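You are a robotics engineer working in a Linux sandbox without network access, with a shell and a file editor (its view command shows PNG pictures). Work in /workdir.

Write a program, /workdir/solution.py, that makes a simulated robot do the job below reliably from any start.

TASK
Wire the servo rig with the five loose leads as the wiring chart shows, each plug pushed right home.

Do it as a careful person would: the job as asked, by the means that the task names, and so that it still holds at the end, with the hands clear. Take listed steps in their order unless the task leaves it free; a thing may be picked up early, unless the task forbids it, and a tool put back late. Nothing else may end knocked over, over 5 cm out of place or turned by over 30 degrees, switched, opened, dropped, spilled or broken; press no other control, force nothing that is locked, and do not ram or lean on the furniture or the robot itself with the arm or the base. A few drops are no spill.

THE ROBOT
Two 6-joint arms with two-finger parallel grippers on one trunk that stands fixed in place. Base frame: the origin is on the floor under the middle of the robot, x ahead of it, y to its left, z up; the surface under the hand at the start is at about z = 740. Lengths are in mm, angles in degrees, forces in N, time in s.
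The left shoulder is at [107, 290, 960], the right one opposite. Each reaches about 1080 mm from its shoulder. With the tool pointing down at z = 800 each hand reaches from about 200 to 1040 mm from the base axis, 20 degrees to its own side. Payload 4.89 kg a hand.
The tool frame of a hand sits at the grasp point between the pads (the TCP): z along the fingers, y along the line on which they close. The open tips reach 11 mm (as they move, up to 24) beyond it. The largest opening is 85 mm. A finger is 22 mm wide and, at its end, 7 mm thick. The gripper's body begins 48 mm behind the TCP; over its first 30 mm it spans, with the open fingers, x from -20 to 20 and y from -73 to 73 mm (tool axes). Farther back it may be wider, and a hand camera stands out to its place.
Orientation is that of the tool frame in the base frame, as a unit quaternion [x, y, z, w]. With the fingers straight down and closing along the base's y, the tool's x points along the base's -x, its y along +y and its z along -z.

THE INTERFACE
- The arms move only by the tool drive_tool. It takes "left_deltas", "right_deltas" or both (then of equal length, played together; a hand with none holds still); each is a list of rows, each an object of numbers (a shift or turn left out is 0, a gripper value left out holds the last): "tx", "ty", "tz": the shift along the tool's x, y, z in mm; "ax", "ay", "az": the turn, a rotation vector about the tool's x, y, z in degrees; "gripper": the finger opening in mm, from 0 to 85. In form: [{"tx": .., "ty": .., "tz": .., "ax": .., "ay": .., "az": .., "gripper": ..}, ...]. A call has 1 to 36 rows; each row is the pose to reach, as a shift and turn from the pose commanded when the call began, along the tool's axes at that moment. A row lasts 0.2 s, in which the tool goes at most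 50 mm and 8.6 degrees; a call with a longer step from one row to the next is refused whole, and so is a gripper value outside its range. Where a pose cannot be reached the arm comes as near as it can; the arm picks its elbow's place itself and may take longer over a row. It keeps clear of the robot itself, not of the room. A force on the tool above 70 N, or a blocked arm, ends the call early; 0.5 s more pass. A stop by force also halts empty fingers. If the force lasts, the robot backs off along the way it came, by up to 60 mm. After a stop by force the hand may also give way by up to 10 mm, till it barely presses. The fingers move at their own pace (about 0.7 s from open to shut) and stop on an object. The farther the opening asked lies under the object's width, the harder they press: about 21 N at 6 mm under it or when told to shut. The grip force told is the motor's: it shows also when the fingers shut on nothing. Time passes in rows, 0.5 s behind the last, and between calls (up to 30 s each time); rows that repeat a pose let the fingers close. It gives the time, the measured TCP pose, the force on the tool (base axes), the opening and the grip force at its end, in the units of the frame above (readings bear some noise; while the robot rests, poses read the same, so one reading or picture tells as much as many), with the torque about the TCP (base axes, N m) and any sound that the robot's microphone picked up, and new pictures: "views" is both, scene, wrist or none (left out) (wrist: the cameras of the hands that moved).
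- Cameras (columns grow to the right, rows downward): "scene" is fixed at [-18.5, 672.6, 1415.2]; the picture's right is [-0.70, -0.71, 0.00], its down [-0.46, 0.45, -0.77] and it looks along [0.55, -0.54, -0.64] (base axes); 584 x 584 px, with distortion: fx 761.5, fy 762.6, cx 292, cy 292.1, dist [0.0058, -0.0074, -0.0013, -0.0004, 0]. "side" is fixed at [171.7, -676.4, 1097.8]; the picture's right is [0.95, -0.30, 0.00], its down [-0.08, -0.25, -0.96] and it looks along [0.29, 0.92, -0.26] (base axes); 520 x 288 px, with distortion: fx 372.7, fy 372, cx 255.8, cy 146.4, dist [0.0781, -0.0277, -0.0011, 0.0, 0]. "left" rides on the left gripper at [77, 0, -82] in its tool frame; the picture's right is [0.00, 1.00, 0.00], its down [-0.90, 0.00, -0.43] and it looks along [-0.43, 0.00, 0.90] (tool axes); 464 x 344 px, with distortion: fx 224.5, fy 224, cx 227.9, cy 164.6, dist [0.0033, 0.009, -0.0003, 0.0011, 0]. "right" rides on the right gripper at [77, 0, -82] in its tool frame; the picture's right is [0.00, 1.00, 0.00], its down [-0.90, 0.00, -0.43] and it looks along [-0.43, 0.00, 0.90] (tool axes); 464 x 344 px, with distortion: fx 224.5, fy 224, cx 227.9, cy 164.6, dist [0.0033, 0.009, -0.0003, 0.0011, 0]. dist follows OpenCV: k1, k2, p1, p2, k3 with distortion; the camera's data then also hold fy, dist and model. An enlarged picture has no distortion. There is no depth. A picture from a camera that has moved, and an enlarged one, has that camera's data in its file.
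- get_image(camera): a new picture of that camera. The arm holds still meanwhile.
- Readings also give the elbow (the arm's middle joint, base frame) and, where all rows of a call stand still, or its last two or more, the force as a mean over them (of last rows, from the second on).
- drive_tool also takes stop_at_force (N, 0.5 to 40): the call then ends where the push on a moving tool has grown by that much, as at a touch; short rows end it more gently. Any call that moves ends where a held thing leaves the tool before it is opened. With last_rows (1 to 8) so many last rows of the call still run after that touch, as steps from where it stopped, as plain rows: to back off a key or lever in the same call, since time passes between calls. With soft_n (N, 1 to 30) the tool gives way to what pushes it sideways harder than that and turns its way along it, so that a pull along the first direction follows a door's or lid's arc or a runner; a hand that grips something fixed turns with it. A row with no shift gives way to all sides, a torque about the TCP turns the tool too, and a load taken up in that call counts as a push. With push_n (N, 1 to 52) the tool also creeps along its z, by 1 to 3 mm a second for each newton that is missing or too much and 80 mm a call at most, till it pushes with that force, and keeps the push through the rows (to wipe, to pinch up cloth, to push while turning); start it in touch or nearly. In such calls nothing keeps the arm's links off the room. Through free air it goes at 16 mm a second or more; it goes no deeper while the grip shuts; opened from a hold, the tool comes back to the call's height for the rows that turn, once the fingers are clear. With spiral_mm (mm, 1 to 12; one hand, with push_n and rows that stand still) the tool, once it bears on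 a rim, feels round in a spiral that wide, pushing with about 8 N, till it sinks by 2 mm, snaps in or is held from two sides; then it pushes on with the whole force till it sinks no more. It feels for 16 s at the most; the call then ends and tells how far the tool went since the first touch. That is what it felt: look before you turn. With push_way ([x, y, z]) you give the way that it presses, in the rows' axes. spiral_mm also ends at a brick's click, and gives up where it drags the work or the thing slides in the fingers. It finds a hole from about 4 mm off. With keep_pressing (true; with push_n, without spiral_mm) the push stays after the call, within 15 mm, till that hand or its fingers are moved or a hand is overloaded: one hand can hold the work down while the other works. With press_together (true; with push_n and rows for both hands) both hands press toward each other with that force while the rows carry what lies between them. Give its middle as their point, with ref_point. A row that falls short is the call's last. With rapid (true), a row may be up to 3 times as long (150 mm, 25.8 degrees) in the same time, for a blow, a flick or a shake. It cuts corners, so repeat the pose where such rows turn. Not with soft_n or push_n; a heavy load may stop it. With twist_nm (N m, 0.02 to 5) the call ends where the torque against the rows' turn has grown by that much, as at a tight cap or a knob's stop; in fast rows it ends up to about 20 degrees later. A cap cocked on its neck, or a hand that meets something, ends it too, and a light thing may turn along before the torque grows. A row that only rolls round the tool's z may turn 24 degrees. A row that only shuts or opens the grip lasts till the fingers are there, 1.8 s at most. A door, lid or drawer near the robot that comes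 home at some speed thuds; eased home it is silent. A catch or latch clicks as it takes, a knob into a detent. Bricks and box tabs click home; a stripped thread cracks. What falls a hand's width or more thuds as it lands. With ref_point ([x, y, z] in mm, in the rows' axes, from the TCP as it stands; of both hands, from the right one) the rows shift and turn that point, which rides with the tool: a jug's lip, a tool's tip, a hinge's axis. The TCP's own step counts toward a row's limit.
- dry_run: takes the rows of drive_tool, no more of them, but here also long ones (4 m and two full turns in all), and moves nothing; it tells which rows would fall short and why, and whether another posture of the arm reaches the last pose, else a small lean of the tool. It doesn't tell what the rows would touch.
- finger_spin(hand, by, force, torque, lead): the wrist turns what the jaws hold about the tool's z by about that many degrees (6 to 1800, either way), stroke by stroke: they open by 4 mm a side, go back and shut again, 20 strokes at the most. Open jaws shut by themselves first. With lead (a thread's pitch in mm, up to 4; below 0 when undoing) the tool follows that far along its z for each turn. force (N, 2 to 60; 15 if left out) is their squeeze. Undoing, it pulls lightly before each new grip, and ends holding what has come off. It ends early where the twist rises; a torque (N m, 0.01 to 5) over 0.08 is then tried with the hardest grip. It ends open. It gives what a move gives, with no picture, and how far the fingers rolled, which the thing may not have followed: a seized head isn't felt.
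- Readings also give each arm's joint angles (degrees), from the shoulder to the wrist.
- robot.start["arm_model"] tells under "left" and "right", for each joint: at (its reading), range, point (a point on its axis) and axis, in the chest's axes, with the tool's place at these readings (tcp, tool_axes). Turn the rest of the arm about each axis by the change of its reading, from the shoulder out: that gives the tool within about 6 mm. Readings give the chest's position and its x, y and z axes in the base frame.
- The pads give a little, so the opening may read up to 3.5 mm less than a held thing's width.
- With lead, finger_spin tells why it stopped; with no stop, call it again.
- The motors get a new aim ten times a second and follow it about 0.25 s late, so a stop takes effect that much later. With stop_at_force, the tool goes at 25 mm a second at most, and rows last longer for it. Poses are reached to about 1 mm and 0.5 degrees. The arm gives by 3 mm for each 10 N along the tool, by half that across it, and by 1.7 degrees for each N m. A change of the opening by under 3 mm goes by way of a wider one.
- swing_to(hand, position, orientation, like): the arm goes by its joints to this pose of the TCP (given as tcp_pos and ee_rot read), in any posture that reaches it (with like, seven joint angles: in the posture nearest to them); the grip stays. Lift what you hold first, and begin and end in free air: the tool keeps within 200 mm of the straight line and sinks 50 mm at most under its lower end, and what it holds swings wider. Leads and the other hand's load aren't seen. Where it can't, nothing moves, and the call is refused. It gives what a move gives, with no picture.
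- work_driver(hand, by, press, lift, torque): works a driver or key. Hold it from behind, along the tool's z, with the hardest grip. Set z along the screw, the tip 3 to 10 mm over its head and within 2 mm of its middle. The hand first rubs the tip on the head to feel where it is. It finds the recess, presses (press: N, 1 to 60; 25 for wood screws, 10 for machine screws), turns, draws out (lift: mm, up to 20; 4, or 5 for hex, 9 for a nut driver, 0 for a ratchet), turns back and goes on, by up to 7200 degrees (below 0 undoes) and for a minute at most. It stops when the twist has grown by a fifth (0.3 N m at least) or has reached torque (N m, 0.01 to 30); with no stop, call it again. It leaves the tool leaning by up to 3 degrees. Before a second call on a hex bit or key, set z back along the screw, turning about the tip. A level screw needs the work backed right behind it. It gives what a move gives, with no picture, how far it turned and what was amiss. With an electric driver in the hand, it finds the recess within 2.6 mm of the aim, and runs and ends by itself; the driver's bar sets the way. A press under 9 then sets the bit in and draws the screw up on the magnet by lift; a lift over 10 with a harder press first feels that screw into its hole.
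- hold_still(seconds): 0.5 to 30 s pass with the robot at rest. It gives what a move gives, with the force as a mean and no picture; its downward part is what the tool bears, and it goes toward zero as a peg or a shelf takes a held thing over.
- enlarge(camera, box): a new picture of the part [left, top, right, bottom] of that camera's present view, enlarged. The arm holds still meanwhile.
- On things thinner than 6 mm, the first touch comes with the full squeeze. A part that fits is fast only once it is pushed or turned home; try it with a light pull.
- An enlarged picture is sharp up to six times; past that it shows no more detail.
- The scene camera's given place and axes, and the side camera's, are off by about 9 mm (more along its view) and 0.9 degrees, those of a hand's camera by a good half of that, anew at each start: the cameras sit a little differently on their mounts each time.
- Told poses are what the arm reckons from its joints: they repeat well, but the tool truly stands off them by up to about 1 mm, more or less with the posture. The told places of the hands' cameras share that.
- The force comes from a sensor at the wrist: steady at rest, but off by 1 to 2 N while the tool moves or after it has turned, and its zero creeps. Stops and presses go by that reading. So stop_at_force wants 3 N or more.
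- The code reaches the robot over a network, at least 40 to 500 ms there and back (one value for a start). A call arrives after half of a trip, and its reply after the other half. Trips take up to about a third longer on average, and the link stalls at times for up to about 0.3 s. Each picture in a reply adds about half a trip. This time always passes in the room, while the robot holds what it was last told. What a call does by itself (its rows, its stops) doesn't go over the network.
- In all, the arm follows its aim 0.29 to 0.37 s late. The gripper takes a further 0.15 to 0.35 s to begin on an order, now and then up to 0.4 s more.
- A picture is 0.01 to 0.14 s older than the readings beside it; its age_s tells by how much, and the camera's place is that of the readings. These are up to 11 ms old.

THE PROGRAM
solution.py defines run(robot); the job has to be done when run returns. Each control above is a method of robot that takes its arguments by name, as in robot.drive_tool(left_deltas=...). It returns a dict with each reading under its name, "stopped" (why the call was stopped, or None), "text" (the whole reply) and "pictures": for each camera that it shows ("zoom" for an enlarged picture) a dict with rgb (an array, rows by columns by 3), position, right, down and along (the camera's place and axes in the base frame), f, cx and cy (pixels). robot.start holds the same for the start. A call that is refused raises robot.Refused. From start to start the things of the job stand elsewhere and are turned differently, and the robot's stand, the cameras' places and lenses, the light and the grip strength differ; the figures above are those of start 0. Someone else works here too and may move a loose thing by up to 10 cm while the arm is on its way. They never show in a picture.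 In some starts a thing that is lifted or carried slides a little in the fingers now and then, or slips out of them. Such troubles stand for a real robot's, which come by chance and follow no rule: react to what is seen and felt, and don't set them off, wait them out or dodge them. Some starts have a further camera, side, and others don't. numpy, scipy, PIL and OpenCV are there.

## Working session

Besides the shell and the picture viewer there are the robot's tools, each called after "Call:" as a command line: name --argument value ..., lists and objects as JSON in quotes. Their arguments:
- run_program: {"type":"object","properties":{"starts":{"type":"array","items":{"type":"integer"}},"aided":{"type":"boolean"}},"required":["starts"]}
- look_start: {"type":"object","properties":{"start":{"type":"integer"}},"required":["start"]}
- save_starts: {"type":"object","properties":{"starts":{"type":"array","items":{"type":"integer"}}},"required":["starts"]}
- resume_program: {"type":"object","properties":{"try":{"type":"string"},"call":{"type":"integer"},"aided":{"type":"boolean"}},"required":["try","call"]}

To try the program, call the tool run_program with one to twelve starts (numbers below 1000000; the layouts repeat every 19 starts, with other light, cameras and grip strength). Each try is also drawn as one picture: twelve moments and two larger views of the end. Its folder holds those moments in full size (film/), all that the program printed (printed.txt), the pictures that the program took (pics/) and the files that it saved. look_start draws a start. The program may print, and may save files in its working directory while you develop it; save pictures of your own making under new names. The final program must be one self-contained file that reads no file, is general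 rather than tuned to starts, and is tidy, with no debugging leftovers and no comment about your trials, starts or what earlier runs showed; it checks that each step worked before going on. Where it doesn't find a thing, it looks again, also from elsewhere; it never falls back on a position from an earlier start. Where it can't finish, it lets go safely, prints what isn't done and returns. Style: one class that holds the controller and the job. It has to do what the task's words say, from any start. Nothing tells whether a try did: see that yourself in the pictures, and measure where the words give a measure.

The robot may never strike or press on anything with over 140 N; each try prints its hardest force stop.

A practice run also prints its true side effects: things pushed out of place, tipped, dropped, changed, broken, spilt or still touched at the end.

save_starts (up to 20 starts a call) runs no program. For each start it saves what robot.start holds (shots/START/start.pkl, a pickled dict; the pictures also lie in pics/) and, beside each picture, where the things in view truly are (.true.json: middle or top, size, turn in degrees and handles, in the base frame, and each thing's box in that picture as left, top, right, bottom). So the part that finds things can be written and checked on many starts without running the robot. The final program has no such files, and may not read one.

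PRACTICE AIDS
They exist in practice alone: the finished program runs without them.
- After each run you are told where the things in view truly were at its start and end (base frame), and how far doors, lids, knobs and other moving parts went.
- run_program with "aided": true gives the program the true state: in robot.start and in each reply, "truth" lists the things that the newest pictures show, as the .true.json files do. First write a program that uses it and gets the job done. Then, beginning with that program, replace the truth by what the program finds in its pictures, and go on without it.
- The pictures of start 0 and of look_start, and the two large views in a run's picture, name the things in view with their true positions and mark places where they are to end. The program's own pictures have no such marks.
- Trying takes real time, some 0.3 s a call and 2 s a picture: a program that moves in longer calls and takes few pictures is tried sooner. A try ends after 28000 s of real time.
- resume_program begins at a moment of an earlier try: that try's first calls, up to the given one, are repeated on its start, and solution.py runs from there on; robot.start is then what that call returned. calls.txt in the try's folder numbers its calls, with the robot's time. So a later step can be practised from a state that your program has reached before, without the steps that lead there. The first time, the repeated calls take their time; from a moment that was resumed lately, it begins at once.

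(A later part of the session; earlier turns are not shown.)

Call:
run_program --starts '[1900,2091,2282,2473,2664,2855,3046,3237,3428,3619,3810,4001]'

```text
start 1900: the program ran to its end; ended at 467 s after 288 calls; force stops 0; side effects: none; picture: runs/030_start1900/film.png
truly, at the start (base frame, mm): yellow lead middle [371.0, 213.0, 743.0]; yellow plug middle [470.0, 283.0, 747.0], turned -82.0 degrees; yellow plug middle [485.0, 174.0, 747.0], turned -83.0 degrees; red lead middle [391.0, 393.0, 743.0]; red plug middle [491.0, 400.0, 747.0], turned -106.0 degrees; red plug middle [471.0, 333.0, 747.0], turned -106.0 degrees; blue lead middle [373.0, 142.0, 745.0]; blue plug middle [469.0, 123.0, 747.0], turned -124.0 degrees; blue plug middle [433.0, 62.0, 747.0], turned -121.0 degrees; blue lead middle [275.0, -11.0, 743.0]; blue plug middle [366.0, 29.0, 747.0], turned -87.0 degrees; blue plug middle [370.0, -41.0, 747.0], turned -87.0 degrees; blue lead middle [366.0, -129.0, 743.0]; blue plug middle [463.0, -106.0, 747.0], turned -97.0 degrees; blue plug middle [455.0, -175.0, 747.0], turned -97.0 degrees; rig stop button middle [598.0, 435.0, 813.0], slid to -0.0 (shut 0.0, open 5.0)
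truly, at the end (base frame, mm): yellow lead middle [449.0, 332.0, 754.0]; yellow plug middle [547.0, 435.0, 770.0], turned -90.0 degrees; yellow plug middle [547.0, 230.0, 770.0], turned -90.0 degrees; red lead middle [459.0, 262.0, 758.0]; red plug middle [547.0, 335.0, 770.0], turned -90.0 degrees; red plug middle [547.0, 185.0, 770.0], turned -90.0 degrees; blue lead middle [456.0, 88.0, 756.0]; blue plug middle [546.0, 140.0, 770.0], turned -90.0 degrees; blue plug middle [546.0, 34.0, 770.0], turned -90.0 degrees; blue lead middle [455.0, -44.0, 756.0]; blue plug middle [546.0, -4.0, 770.0], turned -90.0 degrees; blue plug middle [546.0, -86.0, 770.0], turned -90.0 degrees; blue lead middle [455.0, -165.0, 756.0]; blue plug middle [546.0, -124.0, 770.0], turned -90.0 degrees; blue plug middle [546.0, -206.0, 770.0], turned -90.0 degrees; rig stop button middle [598.0, 435.0, 813.0], slid to -0.0 (shut 0.0, open 5.0)
truly, parts that move: rig stop button slides from 0 (shut) to 5 (open) mm: -0 at the start, -0 to -0 on the way, -0 at the end
The rig is wired as the chart shows.

start 2091: the program ran to its end; ended at 540 s after 295 calls; force stops 0; side effects: none; picture: runs/030_start2091/film.png
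truly, at the start (base frame, mm): yellow lead middle [323.0, 111.0, 743.0]; yellow plug middle [439.0, 144.0, 747.0], turned -101.0 degrees; yellow plug middle [418.0, 36.0, 747.0], turned -101.0 degrees; red lead middle [277.0, 214.0, 743.0]; red plug middle [360.0, 270.0, 747.0], turned -76.0 degrees; red plug middle [376.0, 202.0, 747.0], turned -76.0 degrees; blue lead middle [279.0, -88.0, 743.0]; blue plug middle [366.0, -39.0, 747.0], turned -78.0 degrees; blue plug middle [375.0, -104.0, 747.0], turned -78.0 degrees; blue lead middle [290.0, -180.0, 743.0]; blue plug middle [389.0, -175.0, 747.0], turned -105.0 degrees; blue plug middle [368.0, -240.0, 747.0], turned -109.0 degrees; blue lead middle [392.0, -258.0, 743.0]; blue plug middle [477.0, -197.0, 747.0], turned -105.0 degrees; blue plug middle [459.0, -265.0, 747.0], turned -105.0 degrees; rig stop button middle [548.0, 285.0, 813.0], slid to -0.0 (shut 0.0, open 5.0)
truly, at the end (base frame, mm): yellow lead middle [407.0, 161.0, 754.0]; yellow plug middle [497.0, 285.0, 770.0], turned -90.0 degrees; yellow plug middle [497.0, 80.0, 770.0], turned -90.0 degrees; red lead middle [411.0, 120.0, 756.0]; red plug middle [497.0, 185.0, 770.0], turned -90.0 degrees; red plug middle [497.0, 35.0, 770.0], turned -90.0 degrees; blue lead middle [406.0, -63.0, 755.0]; blue plug middle [496.0, -10.0, 770.0], turned -90.0 degrees; blue plug middle [496.0, -116.0, 770.0], turned -90.0 degrees; blue lead middle [405.0, -195.0, 756.0]; blue plug middle [496.0, -154.0, 770.0], turned -90.0 degrees; blue plug middle [496.0, -236.0, 770.0], turned -90.0 degrees; blue lead middle [426.0, -356.0, 756.0]; blue plug middle [496.0, -274.0, 770.0], turned -90.0 degrees; blue plug middle [496.0, -356.0, 770.0], turned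 -90.0 degrees; rig stop button middle [548.0, 285.0, 813.0], slid to -0.0 (shut 0.0, open 5.0)
truly, parts that move: rig stop button slides from 0 (shut) to 5 (open) mm: -0 at the start, -0 to -0 on the way, -0 at the end
The rig is wired as the chart shows.

start 2282: the program ran to its end; ended at 597 s after 347 calls; force stops 0; side effects: none; picture: runs/030_start2282/film.png
truly, at the start (base frame, mm): yellow lead middle [456.0, 338.0, 743.0]; yellow plug middle [572.0, 370.0, 747.0], turned -102.0 degrees; yellow plug middle [550.0, 262.0, 747.0], turned -102.0 degrees; red lead middle [408.0, 384.0, 744.0]; red plug middle [495.0, 432.0, 747.0], turned -82.0 degrees; red plug middle [505.0, 363.0, 747.0], turned -81.0 degrees; blue lead middle [475.0, 139.0, 743.0]; blue plug middle [574.0, 148.0, 747.0], turned -105.0 degrees; blue plug middle [556.0, 81.0, 747.0], turned -105.0 degrees; blue lead middle [427.0, -68.0, 743.0]; blue plug middle [512.0, -18.0, 747.0], turned -80.0 degrees; blue plug middle [524.0, -87.0, 747.0], turned -80.0 degrees; blue lead middle [490.0, -83.0, 744.0]; blue plug middle [578.0, -36.0, 747.0], turned -82.0 degrees; blue plug middle [586.0, -105.0, 747.0], turned -82.0 degrees; rig stop button middle [648.0, 435.0, 813.0], slid to -0.0 (shut 0.0, open 5.0)
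truly, at the end (base frame, mm): yellow lead middle [499.0, 333.0, 754.0]; yellow plug middle [597.0, 435.0, 770.0], turned -90.0 degrees; yellow plug middle [597.0, 230.0, 770.0], turned -90.0 degrees; red lead middle [509.0, 261.0, 758.0]; red plug middle [597.0, 335.0, 770.0], turned -90.0 degrees; red plug middle [597.0, 185.0, 770.0], turned -90.0 degrees; blue lead middle [506.0, 88.0, 756.0]; blue plug middle [596.0, 140.0, 770.0], turned -90.0 degrees; blue plug middle [596.0, 34.0, 770.0], turned -90.0 degrees; blue lead middle [505.0, -45.0, 756.0]; blue plug middle [596.0, -4.0, 770.0], turned -90.0 degrees; blue plug middle [596.0, -86.0, 770.0], turned -90.0 degrees; blue lead middle [505.0, -164.0, 756.0]; blue plug middle [596.0, -124.0, 770.0], turned -90.0 degrees; blue plug middle [596.0, -206.0, 770.0], turned -90.0 degrees; rig stop button middle [648.0, 435.0, 813.0], slid to -0.0 (shut 0.0, open 5.0)
truly, parts that move: rig stop button slides from 0 (shut) to 5 (open) mm: -0 at the start, -0 to -0 on the way, -0 at the end
The rig is wired as the chart shows.

start 2473: the program ran to its end; ended at 1980 s after 1197 calls; force stops 0; side effects: none; picture: runs/030_start2473/film.png
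truly, at the start (base frame, mm): yellow lead middle [354.0, 120.0, 743.0]; yellow plug middle [468.0, 160.0, 747.0], turned -98.0 degrees; yellow plug middle [453.0, 51.0, 747.0], turned -98.0 degrees; red lead middle [433.0, 308.0, 743.0]; red plug middle [533.0, 307.0, 747.0], turned -110.0 degrees; red plug middle [509.0, 242.0, 747.0], turned -110.0 degrees; blue lead middle [413.0, -70.0, 743.0]; blue plug middle [481.0, 3.0, 747.0], turned -63.0 degrees; blue plug middle [512.0, -60.0, 747.0], turned -63.0 degrees; blue lead middle [295.0, -141.0, 743.0]; blue plug middle [384.0, -97.0, 747.0], turned -85.0 degrees; blue plug middle [391.0, -167.0, 747.0], turned -85.0 degrees; blue lead middle [361.0, -263.0, 743.0]; blue plug middle [461.0, -259.0, 747.0], turned -108.0 degrees; blue plug middle [439.0, -326.0, 747.0], turned -108.0 degrees; rig stop button middle [598.0, 335.0, 813.0], slid to -0.0 (shut 0.0, open 5.0)
truly, at the end (base frame, mm): yellow lead middle [449.0, 233.0, 754.0]; yellow plug middle [547.0, 335.0, 770.0], turned -90.0 degrees; yellow plug middle [547.0, 130.0, 770.0], turned -90.0 degrees; red lead middle [459.0, 160.0, 758.0]; red plug middle [547.0, 235.0, 770.0], turned -90.0 degrees; red plug middle [547.0, 85.0, 770.0], turned -90.0 degrees; blue lead middle [456.0, -13.0, 756.0]; blue plug middle [546.0, 40.0, 770.0], turned -90.0 degrees; blue plug middle [546.0, -66.0, 770.0], turned -90.0 degrees; blue lead middle [455.0, -145.0, 756.0]; blue plug middle [546.0, -104.0, 770.0], turned -90.0 degrees; blue plug middle [546.0, -186.0, 770.0], turned -90.0 degrees; blue lead middle [429.0, -258.0, 749.0]; blue plug middle [546.0, -224.0, 770.0], turned -90.0 degrees; blue plug middle [462.0, -370.0, 751.0], turned -137.0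 degrees; rig stop button middle [598.0, 335.0, 813.0], slid to -0.0 (shut 0.0, open 5.0)
truly, parts that move: rig stop button slides from 0 (shut) to 5 (open) mm: -0 at the start, -0 to -0 on the way, -0 at the end
Not done: no plug is home in WRIST IN.

start 2664: the program ran to its end; ended at 733 s after 334 calls; force stops 0; side effects: none; picture: runs/030_start2664/film.png
truly, at the start (base frame, mm): yellow lead middle [295.0, 164.0, 743.0]; yellow plug middle [415.0, 150.0, 747.0], turned -124.0 degrees; yellow plug middle [354.0, 58.0, 747.0], turned -124.0 degrees; red lead middle [267.0, 296.0, 743.0]; red plug middle [362.0, 327.0, 747.0], turned -92.0 degrees; red plug middle [360.0, 258.0, 747.0], turned -92.0 degrees; blue lead middle [356.0, -36.0, 743.0]; blue plug middle [451.0, -6.0, 747.0], turned -93.0 degrees; blue plug middle [447.0, -76.0, 747.0], turned -93.0 degrees; blue lead middle [370.0, -168.0, 743.0]; blue plug middle [459.0, -124.0, 747.0], turned -84.0 degrees; blue plug middle [466.0, -193.0, 747.0], turned -84.0 degrees; blue lead middle [282.0, -298.0, 743.0]; blue plug middle [352.0, -227.0, 747.0], turned -65.0 degrees; blue plug middle [382.0, -291.0, 747.0], turned -65.0 degrees; rig stop button middle [548.0, 335.0, 813.0], slid to -0.0 (shut 0.0, open 5.0)
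truly, at the end (base frame, mm): yellow lead middle [405.0, 212.0, 757.0]; yellow plug middle [497.0, 335.0, 770.0], turned -90.0 degrees; yellow plug middle [497.0, 130.0, 769.0], turned -90.0 degrees; red lead middle [416.0, 180.0, 758.0]; red plug middle [497.0, 235.0, 770.0], turned -90.0 degrees; red plug middle [497.0, 85.0, 770.0], turned -91.0 degrees; blue lead middle [406.0, -13.0, 756.0]; blue plug middle [496.0, 40.0, 770.0], turned -90.0 degrees; blue plug middle [496.0, -66.0, 770.0], turned -90.0 degrees; blue lead middle [405.0, -148.0, 755.0]; blue plug middle [496.0, -104.0, 770.0], turned -90.0 degrees; blue plug middle [496.0, -186.0, 769.0], turned -90.0 degrees; blue lead middle [405.0, -265.0, 756.0]; blue plug middle [496.0, -224.0, 770.0], turned -90.0 degrees; blue plug middle [496.0, -306.0, 770.0], turned -90.0 degrees; rig stop button middle [548.0, 335.0, 813.0], slid to -0.0 (shut 0.0, open 5.0)
truly, parts that move: rig stop button slides from 0 (shut) to 5 (open) mm: -0 at the start, -0 to -0 on the way, -0 at the end
The rig is wired as the chart shows.

start 2855: the program ran to its end; ended at 553 s after 317 calls; force stops 0; side effects: none; picture: runs/030_start2855/film.png
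truly, at the start (base frame, mm): yellow lead middle [312.0, 143.0, 743.0]; yellow plug middle [427.0, 179.0, 747.0], turned -100.0 degrees; yellow plug middle [408.0, 70.0, 747.0], turned -100.0 degrees; red lead middle [363.0, 248.0, 743.0]; red plug middle [444.0, 307.0, 747.0], turned -74.0 degrees; red plug middle [463.0, 239.0, 747.0], turned -74.0 degrees; blue lead middle [390.0, 12.0, 743.0]; blue plug middle [487.0, 34.0, 747.0], turned -98.0 degrees; blue plug middle [477.0, -36.0, 747.0], turned -98.0 degrees; blue lead middle [379.0, -147.0, 743.0]; blue plug middle [478.0, -139.0, 747.0], turned -106.0 degrees; blue plug middle [459.0, -206.0, 747.0], turned -106.0 degrees; blue lead middle [299.0, -186.0, 744.0]; blue plug middle [394.0, -153.0, 747.0], turned -92.0 degrees; blue plug middle [389.0, -224.0, 747.0], turned -91.0 degrees; rig stop button middle [548.0, 335.0, 813.0], slid to -0.0 (shut 0.0, open 5.0)
truly, at the end (base frame, mm): yellow lead middle [399.0, 232.0, 754.0]; yellow plug middle [497.0, 335.0, 770.0], turned -90.0 degrees; yellow plug middle [497.0, 130.0, 770.0], turned -90.0 degrees; red lead middle [409.0, 161.0, 758.0]; red plug middle [497.0, 235.0, 770.0], turned -90.0 degrees; red plug middle [497.0, 85.0, 770.0], turned -90.0 degrees; blue lead middle [406.0, -11.0, 755.0]; blue plug middle [496.0, 40.0, 770.0], turned -90.0 degrees; blue plug middle [496.0, -66.0, 770.0], turned -90.0 degrees; blue lead middle [405.0, -145.0, 756.0]; blue plug middle [496.0, -104.0, 770.0], turned -90.0 degrees; blue plug middle [496.0, -186.0, 770.0], turned -90.0 degrees; blue lead middle [405.0, -265.0, 756.0]; blue plug middle [496.0, -224.0, 770.0], turned -90.0 degrees; blue plug middle [496.0, -306.0, 770.0], turned -90.0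 degrees; rig stop button middle [548.0, 335.0, 813.0], slid to -0.0 (shut 0.0, open 5.0)
truly, parts that move: rig stop button slides from 0 (shut) to 5 (open) mm: -0 at the start, -0 to -0 on the way, -0 at the end
The rig is wired as the chart shows.

start 3046: the program ran to its end; ended at 501 s after 297 calls; force stops 0; side effects: none; picture: runs/030_start3046/film.png
truly, at the start (base frame, mm): yellow lead middle [462.0, 197.0, 743.0]; yellow plug middle [576.0, 239.0, 747.0], turned -97.0 degrees; yellow plug middle [563.0, 130.0, 747.0], turned -97.0 degrees; red lead middle [428.0, 397.0, 743.0]; red plug middle [526.0, 379.0, 747.0], turned -121.0 degrees; red plug middle [490.0, 318.0, 747.0], turned -121.0 degrees; blue lead middle [446.0, 39.0, 743.0]; blue plug middle [538.0, 77.0, 747.0], turned -88.0 degrees; blue plug middle [540.0, 7.0, 747.0], turned -88.0 degrees; blue lead middle [385.0, -53.0, 743.0]; blue plug middle [481.0, -78.0, 747.0], turned -126.0 degrees; blue plug middle [441.0, -135.0, 747.0], turned -126.0 degrees; blue lead middle [449.0, -269.0, 743.0]; blue plug middle [539.0, -227.0, 747.0], turned -85.0 degrees; blue plug middle [545.0, -296.0, 747.0], turned -85.0 degrees; rig stop button middle [648.0, 385.0, 813.0], slid to -0.0 (shut 0.0, open 5.0)
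truly, at the end (base frame, mm): yellow lead middle [499.0, 281.0, 754.0]; yellow plug middle [597.0, 385.0, 770.0], turned -90.0 degrees; yellow plug middle [597.0, 180.0, 770.0], turned -90.0 degrees; red lead middle [509.0, 210.0, 758.0]; red plug middle [597.0, 285.0, 770.0], turned -90.0 degrees; red plug middle [597.0, 135.0, 770.0], turned -90.0 degrees; blue lead middle [506.0, 38.0, 756.0]; blue plug middle [596.0, 90.0, 770.0], turned -90.0 degrees; blue plug middle [596.0, -16.0, 770.0], turned -90.0 degrees; blue lead middle [505.0, -95.0, 756.0]; blue plug middle [596.0, -54.0, 770.0], turned -90.0 degrees; blue plug middle [596.0, -136.0, 770.0], turned -90.0 degrees; blue lead middle [505.0, -215.0, 756.0]; blue plug middle [596.0, -174.0, 770.0], turned -90.0 degrees; blue plug middle [596.0, -256.0, 770.0], turned -90.0 degrees; rig stop button middle [648.0, 385.0, 813.0], slid to -0.0 (shut 0.0, open 5.0)
truly, parts that move: rig stop button slides from 0 (shut) to 5 (open) mm: -0 at the start, -0 to -0 on the way, -0 at the end
The rig is wired as the chart shows.

start 3237: the program ran to its end; ended at 542 s after 302 calls; force stops 0; side effects: none; picture: runs/030_start3237/film.png
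truly, at the start (base frame, mm): yellow lead middle [397.0, 89.0, 743.0]; yellow plug middle [455.0, 195.0, 747.0], turned -56.0 degrees; yellow plug middle [517.0, 104.0, 747.0], turned -56.0 degrees; red lead middle [405.0, 351.0, 743.0]; red plug middle [505.0, 349.0, 747.0], turned -111.0 degrees; red plug middle [480.0, 284.0, 747.0], turned -111.0 degrees; blue lead middle [479.0, 9.0, 743.0]; blue plug middle [573.0, 43.0, 747.0], turned -91.0 degrees; blue plug middle [572.0, -27.0, 747.0], turned -91.0 degrees; blue lead middle [364.0, -177.0, 743.0]; blue plug middle [422.0, -97.0, 747.0], turned -57.0 degrees; blue plug middle [461.0, -156.0, 747.0], turned -57.0 degrees; blue lead middle [456.0, -304.0, 743.0]; blue plug middle [554.0, -288.0, 747.0], turned -101.0 degrees; blue plug middle [540.0, -357.0, 747.0], turned -101.0 degrees; rig stop button middle [648.0, 335.0, 813.0], slid to -0.0 (shut 0.0, open 5.0)
truly, at the end (base frame, mm): yellow lead middle [499.0, 231.0, 754.0]; yellow plug middle [597.0, 335.0, 770.0], turned -90.0 degrees; yellow plug middle [597.0, 130.0, 770.0], turned -90.0 degrees; red lead middle [509.0, 160.0, 758.0]; red plug middle [597.0, 235.0, 770.0], turned -90.0 degrees; red plug middle [597.0, 85.0, 770.0], turned -90.0 degrees; blue lead middle [506.0, -13.0, 756.0]; blue plug middle [596.0, 40.0, 770.0], turned -90.0 degrees; blue plug middle [596.0, -66.0, 770.0], turned -90.0 degrees; blue lead middle [505.0, -145.0, 756.0]; blue plug middle [596.0, -104.0, 770.0], turned -90.0 degrees; blue plug middle [596.0, -186.0, 770.0], turned -90.0 degrees; blue lead middle [505.0, -265.0, 756.0]; blue plug middle [596.0, -224.0, 770.0], turned -90.0 degrees; blue plug middle [596.0, -306.0, 770.0], turned -90.0 degrees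; rig stop button middle [648.0, 335.0, 813.0], slid to -0.0 (shut 0.0, open 5.0)
truly, parts that move: rig stop button slides from 0 (shut) to 5 (open) mm: -0 at the start, -0 to -0 on the way, -0 at the end
The rig is wired as the chart shows.

start 3428: the program ran to its end; ended at 631 s after 354 calls; force stops 0; side effects: none; picture: runs/030_start3428/film.png
truly, at the start (base frame, mm): yellow lead middle [427.0, 145.0, 743.0]; yellow plug middle [524.0, 146.0, 747.0], turned -99.0 degrees; yellow plug middle [506.0, 38.0, 747.0], turned -99.0 degrees; red lead middle [428.0, 392.0, 743.0]; red plug middle [524.0, 365.0, 747.0], turned -126.0 degrees; red plug middle [483.0, 309.0, 747.0], turned -126.0 degrees; blue lead middle [331.0, 36.0, 743.0]; blue plug middle [402.0, 106.0, 747.0], turned -66.0 degrees; blue plug middle [430.0, 42.0, 747.0], turned -66.0 degrees; blue lead middle [426.0, -43.0, 743.0]; blue plug middle [522.0, -16.0, 747.0], turned -95.0 degrees; blue plug middle [516.0, -86.0, 747.0], turned -95.0 degrees; blue lead middle [408.0, -243.0, 743.0]; blue plug middle [488.0, -184.0, 747.0], turned -74.0 degrees; blue plug middle [507.0, -251.0, 747.0], turned -74.0 degrees; rig stop button middle [598.0, 385.0, 813.0], slid to -0.0 (shut 0.0, open 5.0)
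truly, at the end (base frame, mm): yellow lead middle [454.0, 301.0, 755.0]; yellow plug middle [547.0, 385.0, 770.0], turned -90.0 degrees; yellow plug middle [547.0, 180.0, 770.0], turned -90.0 degrees; red lead middle [459.0, 211.0, 759.0]; red plug middle [547.0, 285.0, 770.0], turned -90.0 degrees; red plug middle [547.0, 135.0, 770.0], turned -90.0 degrees; blue lead middle [455.0, 37.0, 755.0]; blue plug middle [546.0, 90.0, 770.0], turned -90.0 degrees; blue plug middle [546.0, -16.0, 769.0], turned -90.0 degrees; blue lead middle [455.0, -91.0, 755.0]; blue plug middle [546.0, -54.0, 770.0], turned -90.0 degrees; blue plug middle [546.0, -136.0, 770.0], turned -90.0 degrees; blue lead middle [455.0, -215.0, 755.0]; blue plug middle [546.0, -174.0, 770.0], turned -90.0 degrees; blue plug middle [546.0, -256.0, 770.0], turned -90.0 degrees; rig stop button middle [598.0, 385.0, 813.0], slid to -0.0 (shut 0.0, open 5.0)
truly, parts that move: rig stop button slides from 0 (shut) to 5 (open) mm: -0 at the start, -0 to -0 on the way, -0 at the end
The rig is wired as the chart shows.

start 3619: the program ran to its end; ended at 500 s after 298 calls; force stops 0; side effects: none; picture: runs/030_start3619/film.png
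truly, at the start (base frame, mm): yellow lead middle [353.0, 166.0, 743.0]; yellow plug middle [463.0, 224.0, 747.0], turned -89.0 degrees; yellow plug middle [458.0, 114.0, 747.0], turned -86.0 degrees; red lead middle [371.0, 315.0, 743.0]; red plug middle [446.0, 381.0, 747.0], turned -69.0 degrees; red plug middle [471.0, 315.0, 747.0], turned -69.0 degrees; blue lead middle [339.0, 94.0, 745.0]; blue plug middle [421.0, 59.0, 747.0], turned -138.0 degrees; blue plug middle [400.0, 11.0, 747.0], turned -129.0 degrees; blue lead middle [302.0, -74.0, 743.0]; blue plug middle [401.0, -80.0, 747.0], turned -114.0 degrees; blue plug middle [372.0, -144.0, 747.0], turned -114.0 degrees; blue lead middle [307.0, -209.0, 743.0]; blue plug middle [405.0, -230.0, 747.0], turned -123.0 degrees; blue plug middle [366.0, -289.0, 747.0], turned -123.0 degrees; rig stop button middle [548.0, 385.0, 813.0], slid to -0.0 (shut 0.0, open 5.0)
truly, at the end (base frame, mm): yellow lead middle [399.0, 281.0, 753.0]; yellow plug middle [497.0, 385.0, 770.0], turned -90.0 degrees; yellow plug middle [497.0, 180.0, 769.0], turned -90.0 degrees; red lead middle [409.0, 210.0, 758.0]; red plug middle [497.0, 285.0, 770.0], turned -90.0 degrees; red plug middle [497.0, 135.0, 770.0], turned -90.0 degrees; blue lead middle [406.0, 37.0, 756.0]; blue plug middle [496.0, 90.0, 770.0], turned -90.0 degrees; blue plug middle [496.0, -16.0, 770.0], turned -90.0 degrees; blue lead middle [405.0, -94.0, 756.0]; blue plug middle [496.0, -54.0, 770.0], turned -90.0 degrees; blue plug middle [496.0, -136.0, 770.0], turned -90.0 degrees; blue lead middle [405.0, -215.0, 756.0]; blue plug middle [496.0, -174.0, 770.0], turned -90.0 degrees; blue plug middle [496.0, -256.0, 770.0], turned -90.0 degrees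; rig stop button middle [548.0, 385.0, 813.0], slid to -0.0 (shut 0.0, open 5.0)
truly, parts that move: rig stop button slides from 0 (shut) to 5 (open) mm: -0 at the start, -0 to -0 on the way, -0 at the end
The rig is wired as the chart shows.

start 3810: the program ran to its end; ended at 526 s after 300 calls; force stops 0; side effects: none; picture: runs/030_start3810/film.png
truly, at the start (base frame, mm): yellow lead middle [462.0, 91.0, 748.0]; yellow plug middle [526.0, 191.0, 747.0], turned -59.0 degrees; yellow plug middle [582.0, 96.0, 747.0], turned -59.0 degrees; red lead middle [399.0, 359.0, 743.0]; red plug middle [494.0, 389.0, 747.0], turned -93.0 degrees; red plug middle [491.0, 319.0, 747.0], turned -93.0 degrees; blue lead middle [363.0, 101.0, 743.0]; blue plug middle [447.0, 154.0, 747.0], turned -78.0 degrees; blue plug middle [461.0, 86.0, 747.0], turned -78.0 degrees; blue lead middle [444.0, -148.0, 743.0]; blue plug middle [520.0, -84.0, 747.0], turned -71.0 degrees; blue plug middle [543.0, -150.0, 747.0], turned -71.0 degrees; blue lead middle [449.0, -295.0, 743.0]; blue plug middle [506.0, -214.0, 747.0], turned -56.0 degrees; blue plug middle [546.0, -272.0, 747.0], turned -56.0 degrees; rig stop button middle [648.0, 385.0, 813.0], slid to -0.0 (shut 0.0, open 5.0)
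truly, at the end (base frame, mm): yellow lead middle [500.0, 282.0, 757.0]; yellow plug middle [597.0, 385.0, 770.0], turned -90.0 degrees; yellow plug middle [597.0, 180.0, 770.0], turned -90.0 degrees; red lead middle [509.0, 210.0, 758.0]; red plug middle [597.0, 285.0, 770.0], turned -90.0 degrees; red plug middle [597.0, 135.0, 770.0], turned -90.0 degrees; blue lead middle [506.0, 38.0, 756.0]; blue plug middle [596.0, 90.0, 770.0], turned -90.0 degrees; blue plug middle [596.0, -16.0, 770.0], turned -90.0 degrees; blue lead middle [505.0, -95.0, 756.0]; blue plug middle [596.0, -54.0, 770.0], turned -90.0 degrees; blue plug middle [596.0, -136.0, 770.0], turned -90.0 degrees; blue lead middle [505.0, -215.0, 756.0]; blue plug middle [596.0, -174.0, 770.0], turned -90.0 degrees; blue plug middle [596.0, -256.0, 770.0], turned -90.0 degrees; rig stop button middle [648.0, 385.0, 813.0], slid to -0.0 (shut 0.0, open 5.0)
truly, parts that move: rig stop button slides from 0 (shut) to 5 (open) mm: -0 at the start, -0 to -0 on the way, -0 at the end
The rig is wired as the chart shows.

start 4001: the program ran to its end; ended at 562 s after 315 calls; force stops 0; side effects: none; picture: runs/030_start4001/film.png
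truly, at the start (base frame, mm): yellow lead middle [354.0, 139.0, 743.0]; yellow plug middle [455.0, 206.0, 747.0], turned -84.0 degrees; yellow plug middle [468.0, 96.0, 747.0], turned -84.0 degrees; red lead middle [305.0, 258.0, 743.0]; red plug middle [388.0, 315.0, 747.0], turned -76.0 degrees; red plug middle [405.0, 246.0, 747.0], turned -76.0 degrees; blue lead middle [300.0, -60.0, 743.0]; blue plug middle [356.0, 22.0, 747.0], turned -55.0 degrees; blue plug middle [396.0, -36.0, 747.0], turned -55.0 degrees; blue lead middle [381.0, -98.0, 743.0]; blue plug middle [480.0, -72.0, 747.0], turned -105.0 degrees; blue plug middle [461.0, -139.0, 747.0], turned -105.0 degrees; blue lead middle [275.0, -203.0, 743.0]; blue plug middle [368.0, -168.0, 747.0], turned -90.0 degrees; blue plug middle [368.0, -238.0, 747.0], turned -90.0 degrees; rig stop button middle [548.0, 335.0, 813.0], slid to -0.0 (shut 0.0, open 5.0)
truly, at the end (base frame, mm): yellow lead middle [399.0, 232.0, 754.0]; yellow plug middle [497.0, 335.0, 770.0], turned -90.0 degrees; yellow plug middle [497.0, 130.0, 770.0], turned -90.0 degrees; red lead middle [409.0, 160.0, 758.0]; red plug middle [497.0, 235.0, 770.0], turned -90.0 degrees; red plug middle [497.0, 85.0, 770.0], turned -90.0 degrees; blue lead middle [406.0, -13.0, 756.0]; blue plug middle [496.0, 40.0, 770.0], turned -90.0 degrees; blue plug middle [496.0, -66.0, 770.0], turned -90.0 degrees; blue lead middle [409.0, -159.0, 756.0]; blue plug middle [496.0, -104.0, 770.0], turned -90.0 degrees; blue plug middle [496.0, -186.0, 770.0], turned -90.0 degrees; blue lead middle [405.0, -265.0, 756.0]; blue plug middle [496.0, -224.0, 770.0], turned -90.0 degrees; blue plug middle [496.0, -306.0, 770.0], turned -90.0 degrees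; rig stop button middle [548.0, 335.0, 813.0], slid to -0.0 (shut 0.0, open 5.0)
truly, parts that move: rig stop button slides from 0 (shut) to 5 (open) mm: -0 at the start, -0 to -0 on the way, -0 at the end
The rig is wired as the chart shows.
```

```bash
cd /workdir; cmp solution.py final_030.py; ls runs/030_start2473 runs/030_start2473/film; ls runs/030_start2473/pics | wc -l; ls runs/030_start2473/pics | head -60 | tr '\n' ' '; cat runs/030_start2473/pics/$(ls runs/030_start2473/pics | grep json | sed -n 25p)
```

```text
runs/030_start2473:
calls.txt
film
film.png
pics
printed.txt
solution.py

runs/030_start2473/film:
00_0s.png
01_65s.png
02_113s.png
03_205s.png
04_302s.png
05_474s.png
06_660s.png
07_967s.png
08_1132s.png
09_1392s.png
10_1629s.png
11_1980s.png
554
000_left.json 000_left.png 000_right.json 000_right.png 000_scene.json 000_scene.png 000_side.json 000_side.png 003_zoom.json 003_zoom.png 006_zoom.json 006_zoom.png 008_zoom.json 008_zoom.png 011_zoom.json 011_zoom.png 013_zoom.json 013_zoom.png 015_zoom.json 015_zoom.png 018_zoom.json 018_zoom.png 020_zoom.json 020_zoom.png 024_zoom.json 024_zoom.png 026_zoom.json 026_zoom.png 028_zoom.json 028_zoom.png 031_zoom.json 031_zoom.png 033_zoom.json 033_zoom.png 035_zoom.json 035_zoom.png 038_zoom.json 038_zoom.png 040_zoom.json 040_zoom.png 043_zoom.json 043_zoom.png 044_zoom.json 044_zoom.png 047_zoom.json 047_zoom.png 063_zoom.json 063_zoom.png 064_zoom.json 064_zoom.png 068_zoom.json 068_zoom.png 074_zoom.json 074_zoom.png 081_zoom.json 081_zoom.png 090_zoom.json 090_zoom.png 092_zoom.json 092_zoom.png {"position": [271.1, -0.1, 1218.5], "right": [0.0002, 1.0, -0.0006], "down": [0.905, 0.0001, 0.4254], "along": [0.4254, -0.0007, -0.905], "f": 420.3, "cx": 25.9, "cy": 281.4, "age_s": 0.016}
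```

View /workdir/runs/030_start2473/film.png

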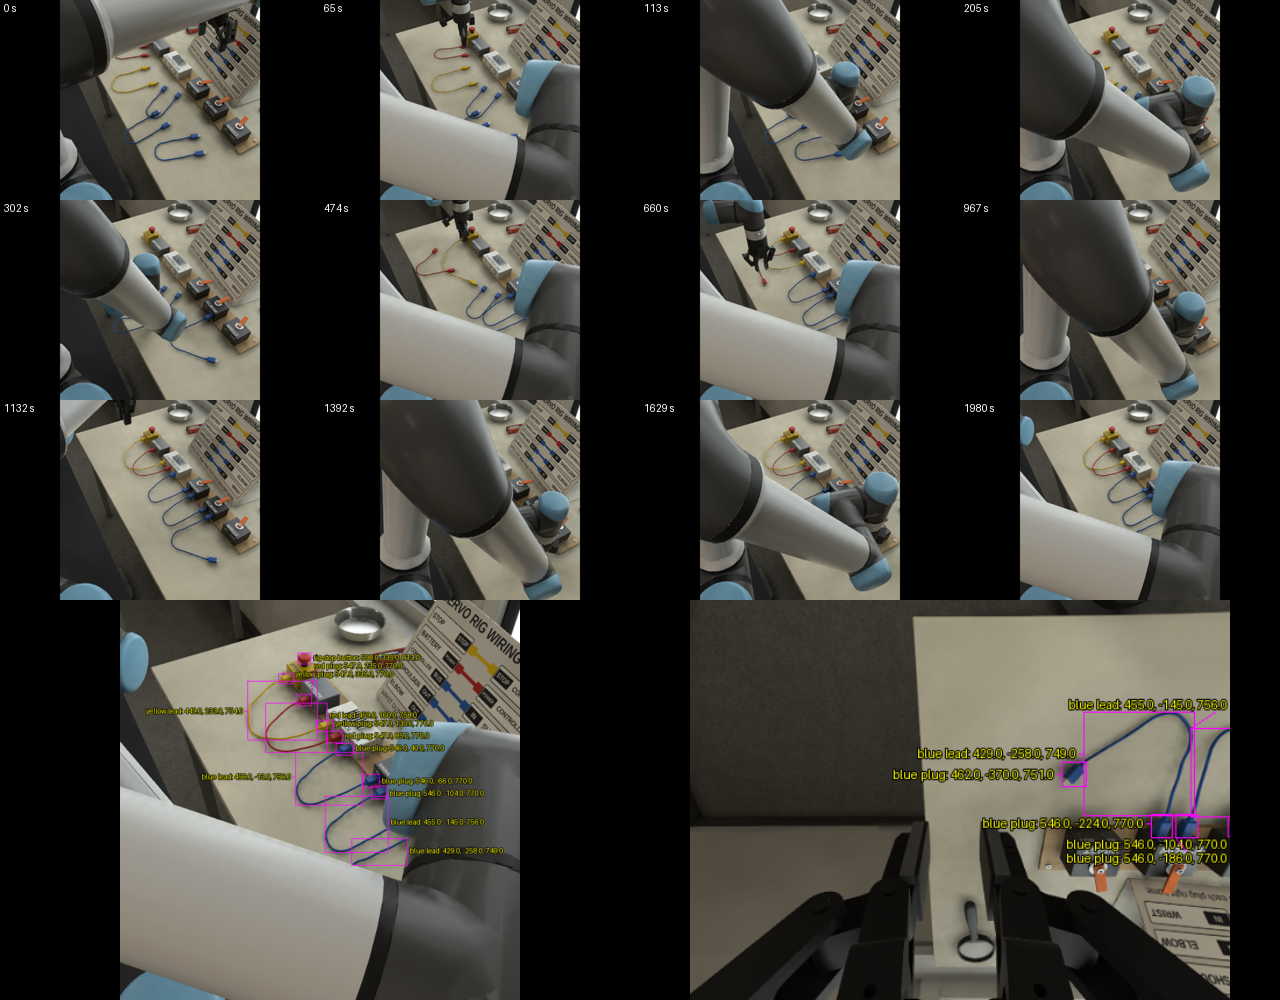

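```bash
cd /workdir; ls runs/030_start2473 | head; cat runs/030_start2473/printed.txt | tail -5; wc -l runs/030_start2473/calls.txt; sed -n 440,560p runs/030_start2473/calls.txt | cut -c1-200; ls runs/030_start2473/pics | wc -l
```

```text
calls.txt
film
film.png
pics
printed.txt
solution.py
Not done: no plug is home in WRIST IN.
1197 runs/030_start2473/calls.txt
440 782.5 s drive_tool
441 782.6 s enlarge
442 785.6 s drive_tool
443 786.7 s drive_tool
444 788.8 s drive_tool
445 790.0 s drive_tool
446 790.1 s enlarge
447 791.5 s drive_tool
448 792.6 s drive_tool
449 794.6 s drive_tool
450 796.1 s drive_tool
451 796.2 s enlarge
452 798.4 s drive_tool
453 800.1 s drive_tool
454 801.1 s drive_tool
455 803.5 s drive_tool
456 804.4 s drive_tool
457 805.5 s drive_tool
458 807.4 s drive_tool
459 808.9 s drive_tool
460 810.8 s drive_tool
461 812.0 s drive_tool
462 813.7 s drive_tool
463 815.8 s drive_tool
464 815.9 s enlarge
465 819.0 s drive_tool
466 819.1 s enlarge
467 819.3 s enlarge
468 826.7 s drive_tool
469 826.8 s enlarge
470 829.9 s drive_tool
471 831.9 s drive_tool
472 833.4 s drive_tool
473 833.5 s enlarge
474 834.9 s drive_tool
475 836.0 s drive_tool
476 837.9 s drive_tool
477 839.4 s drive_tool
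478 840.5 s drive_tool
479 840.6 s enlarge
480 842.9 s drive_tool
481 844.7 s drive_tool
482 845.9 s drive_tool
483 848.4 s drive_tool
484 849.5 s drive_tool
485 850.6 s drive_tool
486 852.4 s drive_tool
487 853.7 s drive_tool
488 855.4 s drive_tool
489 856.8 s drive_tool
490 858.5 s drive_tool
491 860.4 s drive_tool
492 860.5 s enlarge
493 863.6 s drive_tool
494 863.7 s enlarge
495 863.9 s enlarge
496 870.5 s drive_tool
497 870.6 s enlarge
498 873.6 s drive_tool
499 874.7 s drive_tool
500 876.7 s drive_tool
501 878.3 s drive_tool
502 878.4 s enlarge
503 879.8 s drive_tool
504 880.9 s drive_tool
505 883.0 s drive_tool
506 884.5 s drive_tool
507 885.6 s drive_tool
508 885.7 s enlarge
509 887.9 s drive_tool
510 889.8 s drive_tool
511 890.9 s drive_tool
512 893.6 s drive_tool
513 894.5 s drive_tool
514 895.6 s drive_tool
515 897.4 s drive_tool
516 898.7 s drive_tool
517 900.3 s drive_tool
518 901.6 s drive_tool
519 903.3 s drive_tool
520 905.1 s drive_tool
521 905.2 s enlarge
522 908.4 s drive_tool
523 908.5 s enlarge
524 908.7 s enlarge
525 915.5 s drive_tool
526 915.6 s enlarge
527 918.6 s drive_tool
528 919.7 s drive_tool
529 921.8 s drive_tool
530 923.0 s drive_tool
531 923.1 s enlarge
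532 924.6 s drive_tool
533 925.6 s drive_tool
534 927.5 s drive_tool
535 929.0 s drive_tool
536 929.1 s enlarge
537 931.2 s drive_tool
538 933.1 s drive_tool
539 934.2 s drive_tool
540 936.7 s drive_tool
541 937.6 s drive_tool
542 938.7 s drive_tool
543 940.6 s drive_tool
544 941.8 s drive_tool
545 943.7 s drive_tool
546 945.0 s drive_tool
547 946.6 s drive_tool
548 948.5 s drive_tool
549 948.6 s enlarge
550 951.8 s drive_tool
551 951.9 s enlarge
552 952.0 s enlarge
553 959.1 s drive_tool
554 959.2 s enlarge
555 962.3 s drive_tool
556 963.4 s drive_tool
557 965.5 s drive_tool
558 966.9 s drive_tool
559 967.0 s enlarge
560 968.5 s drive_tool
554
```

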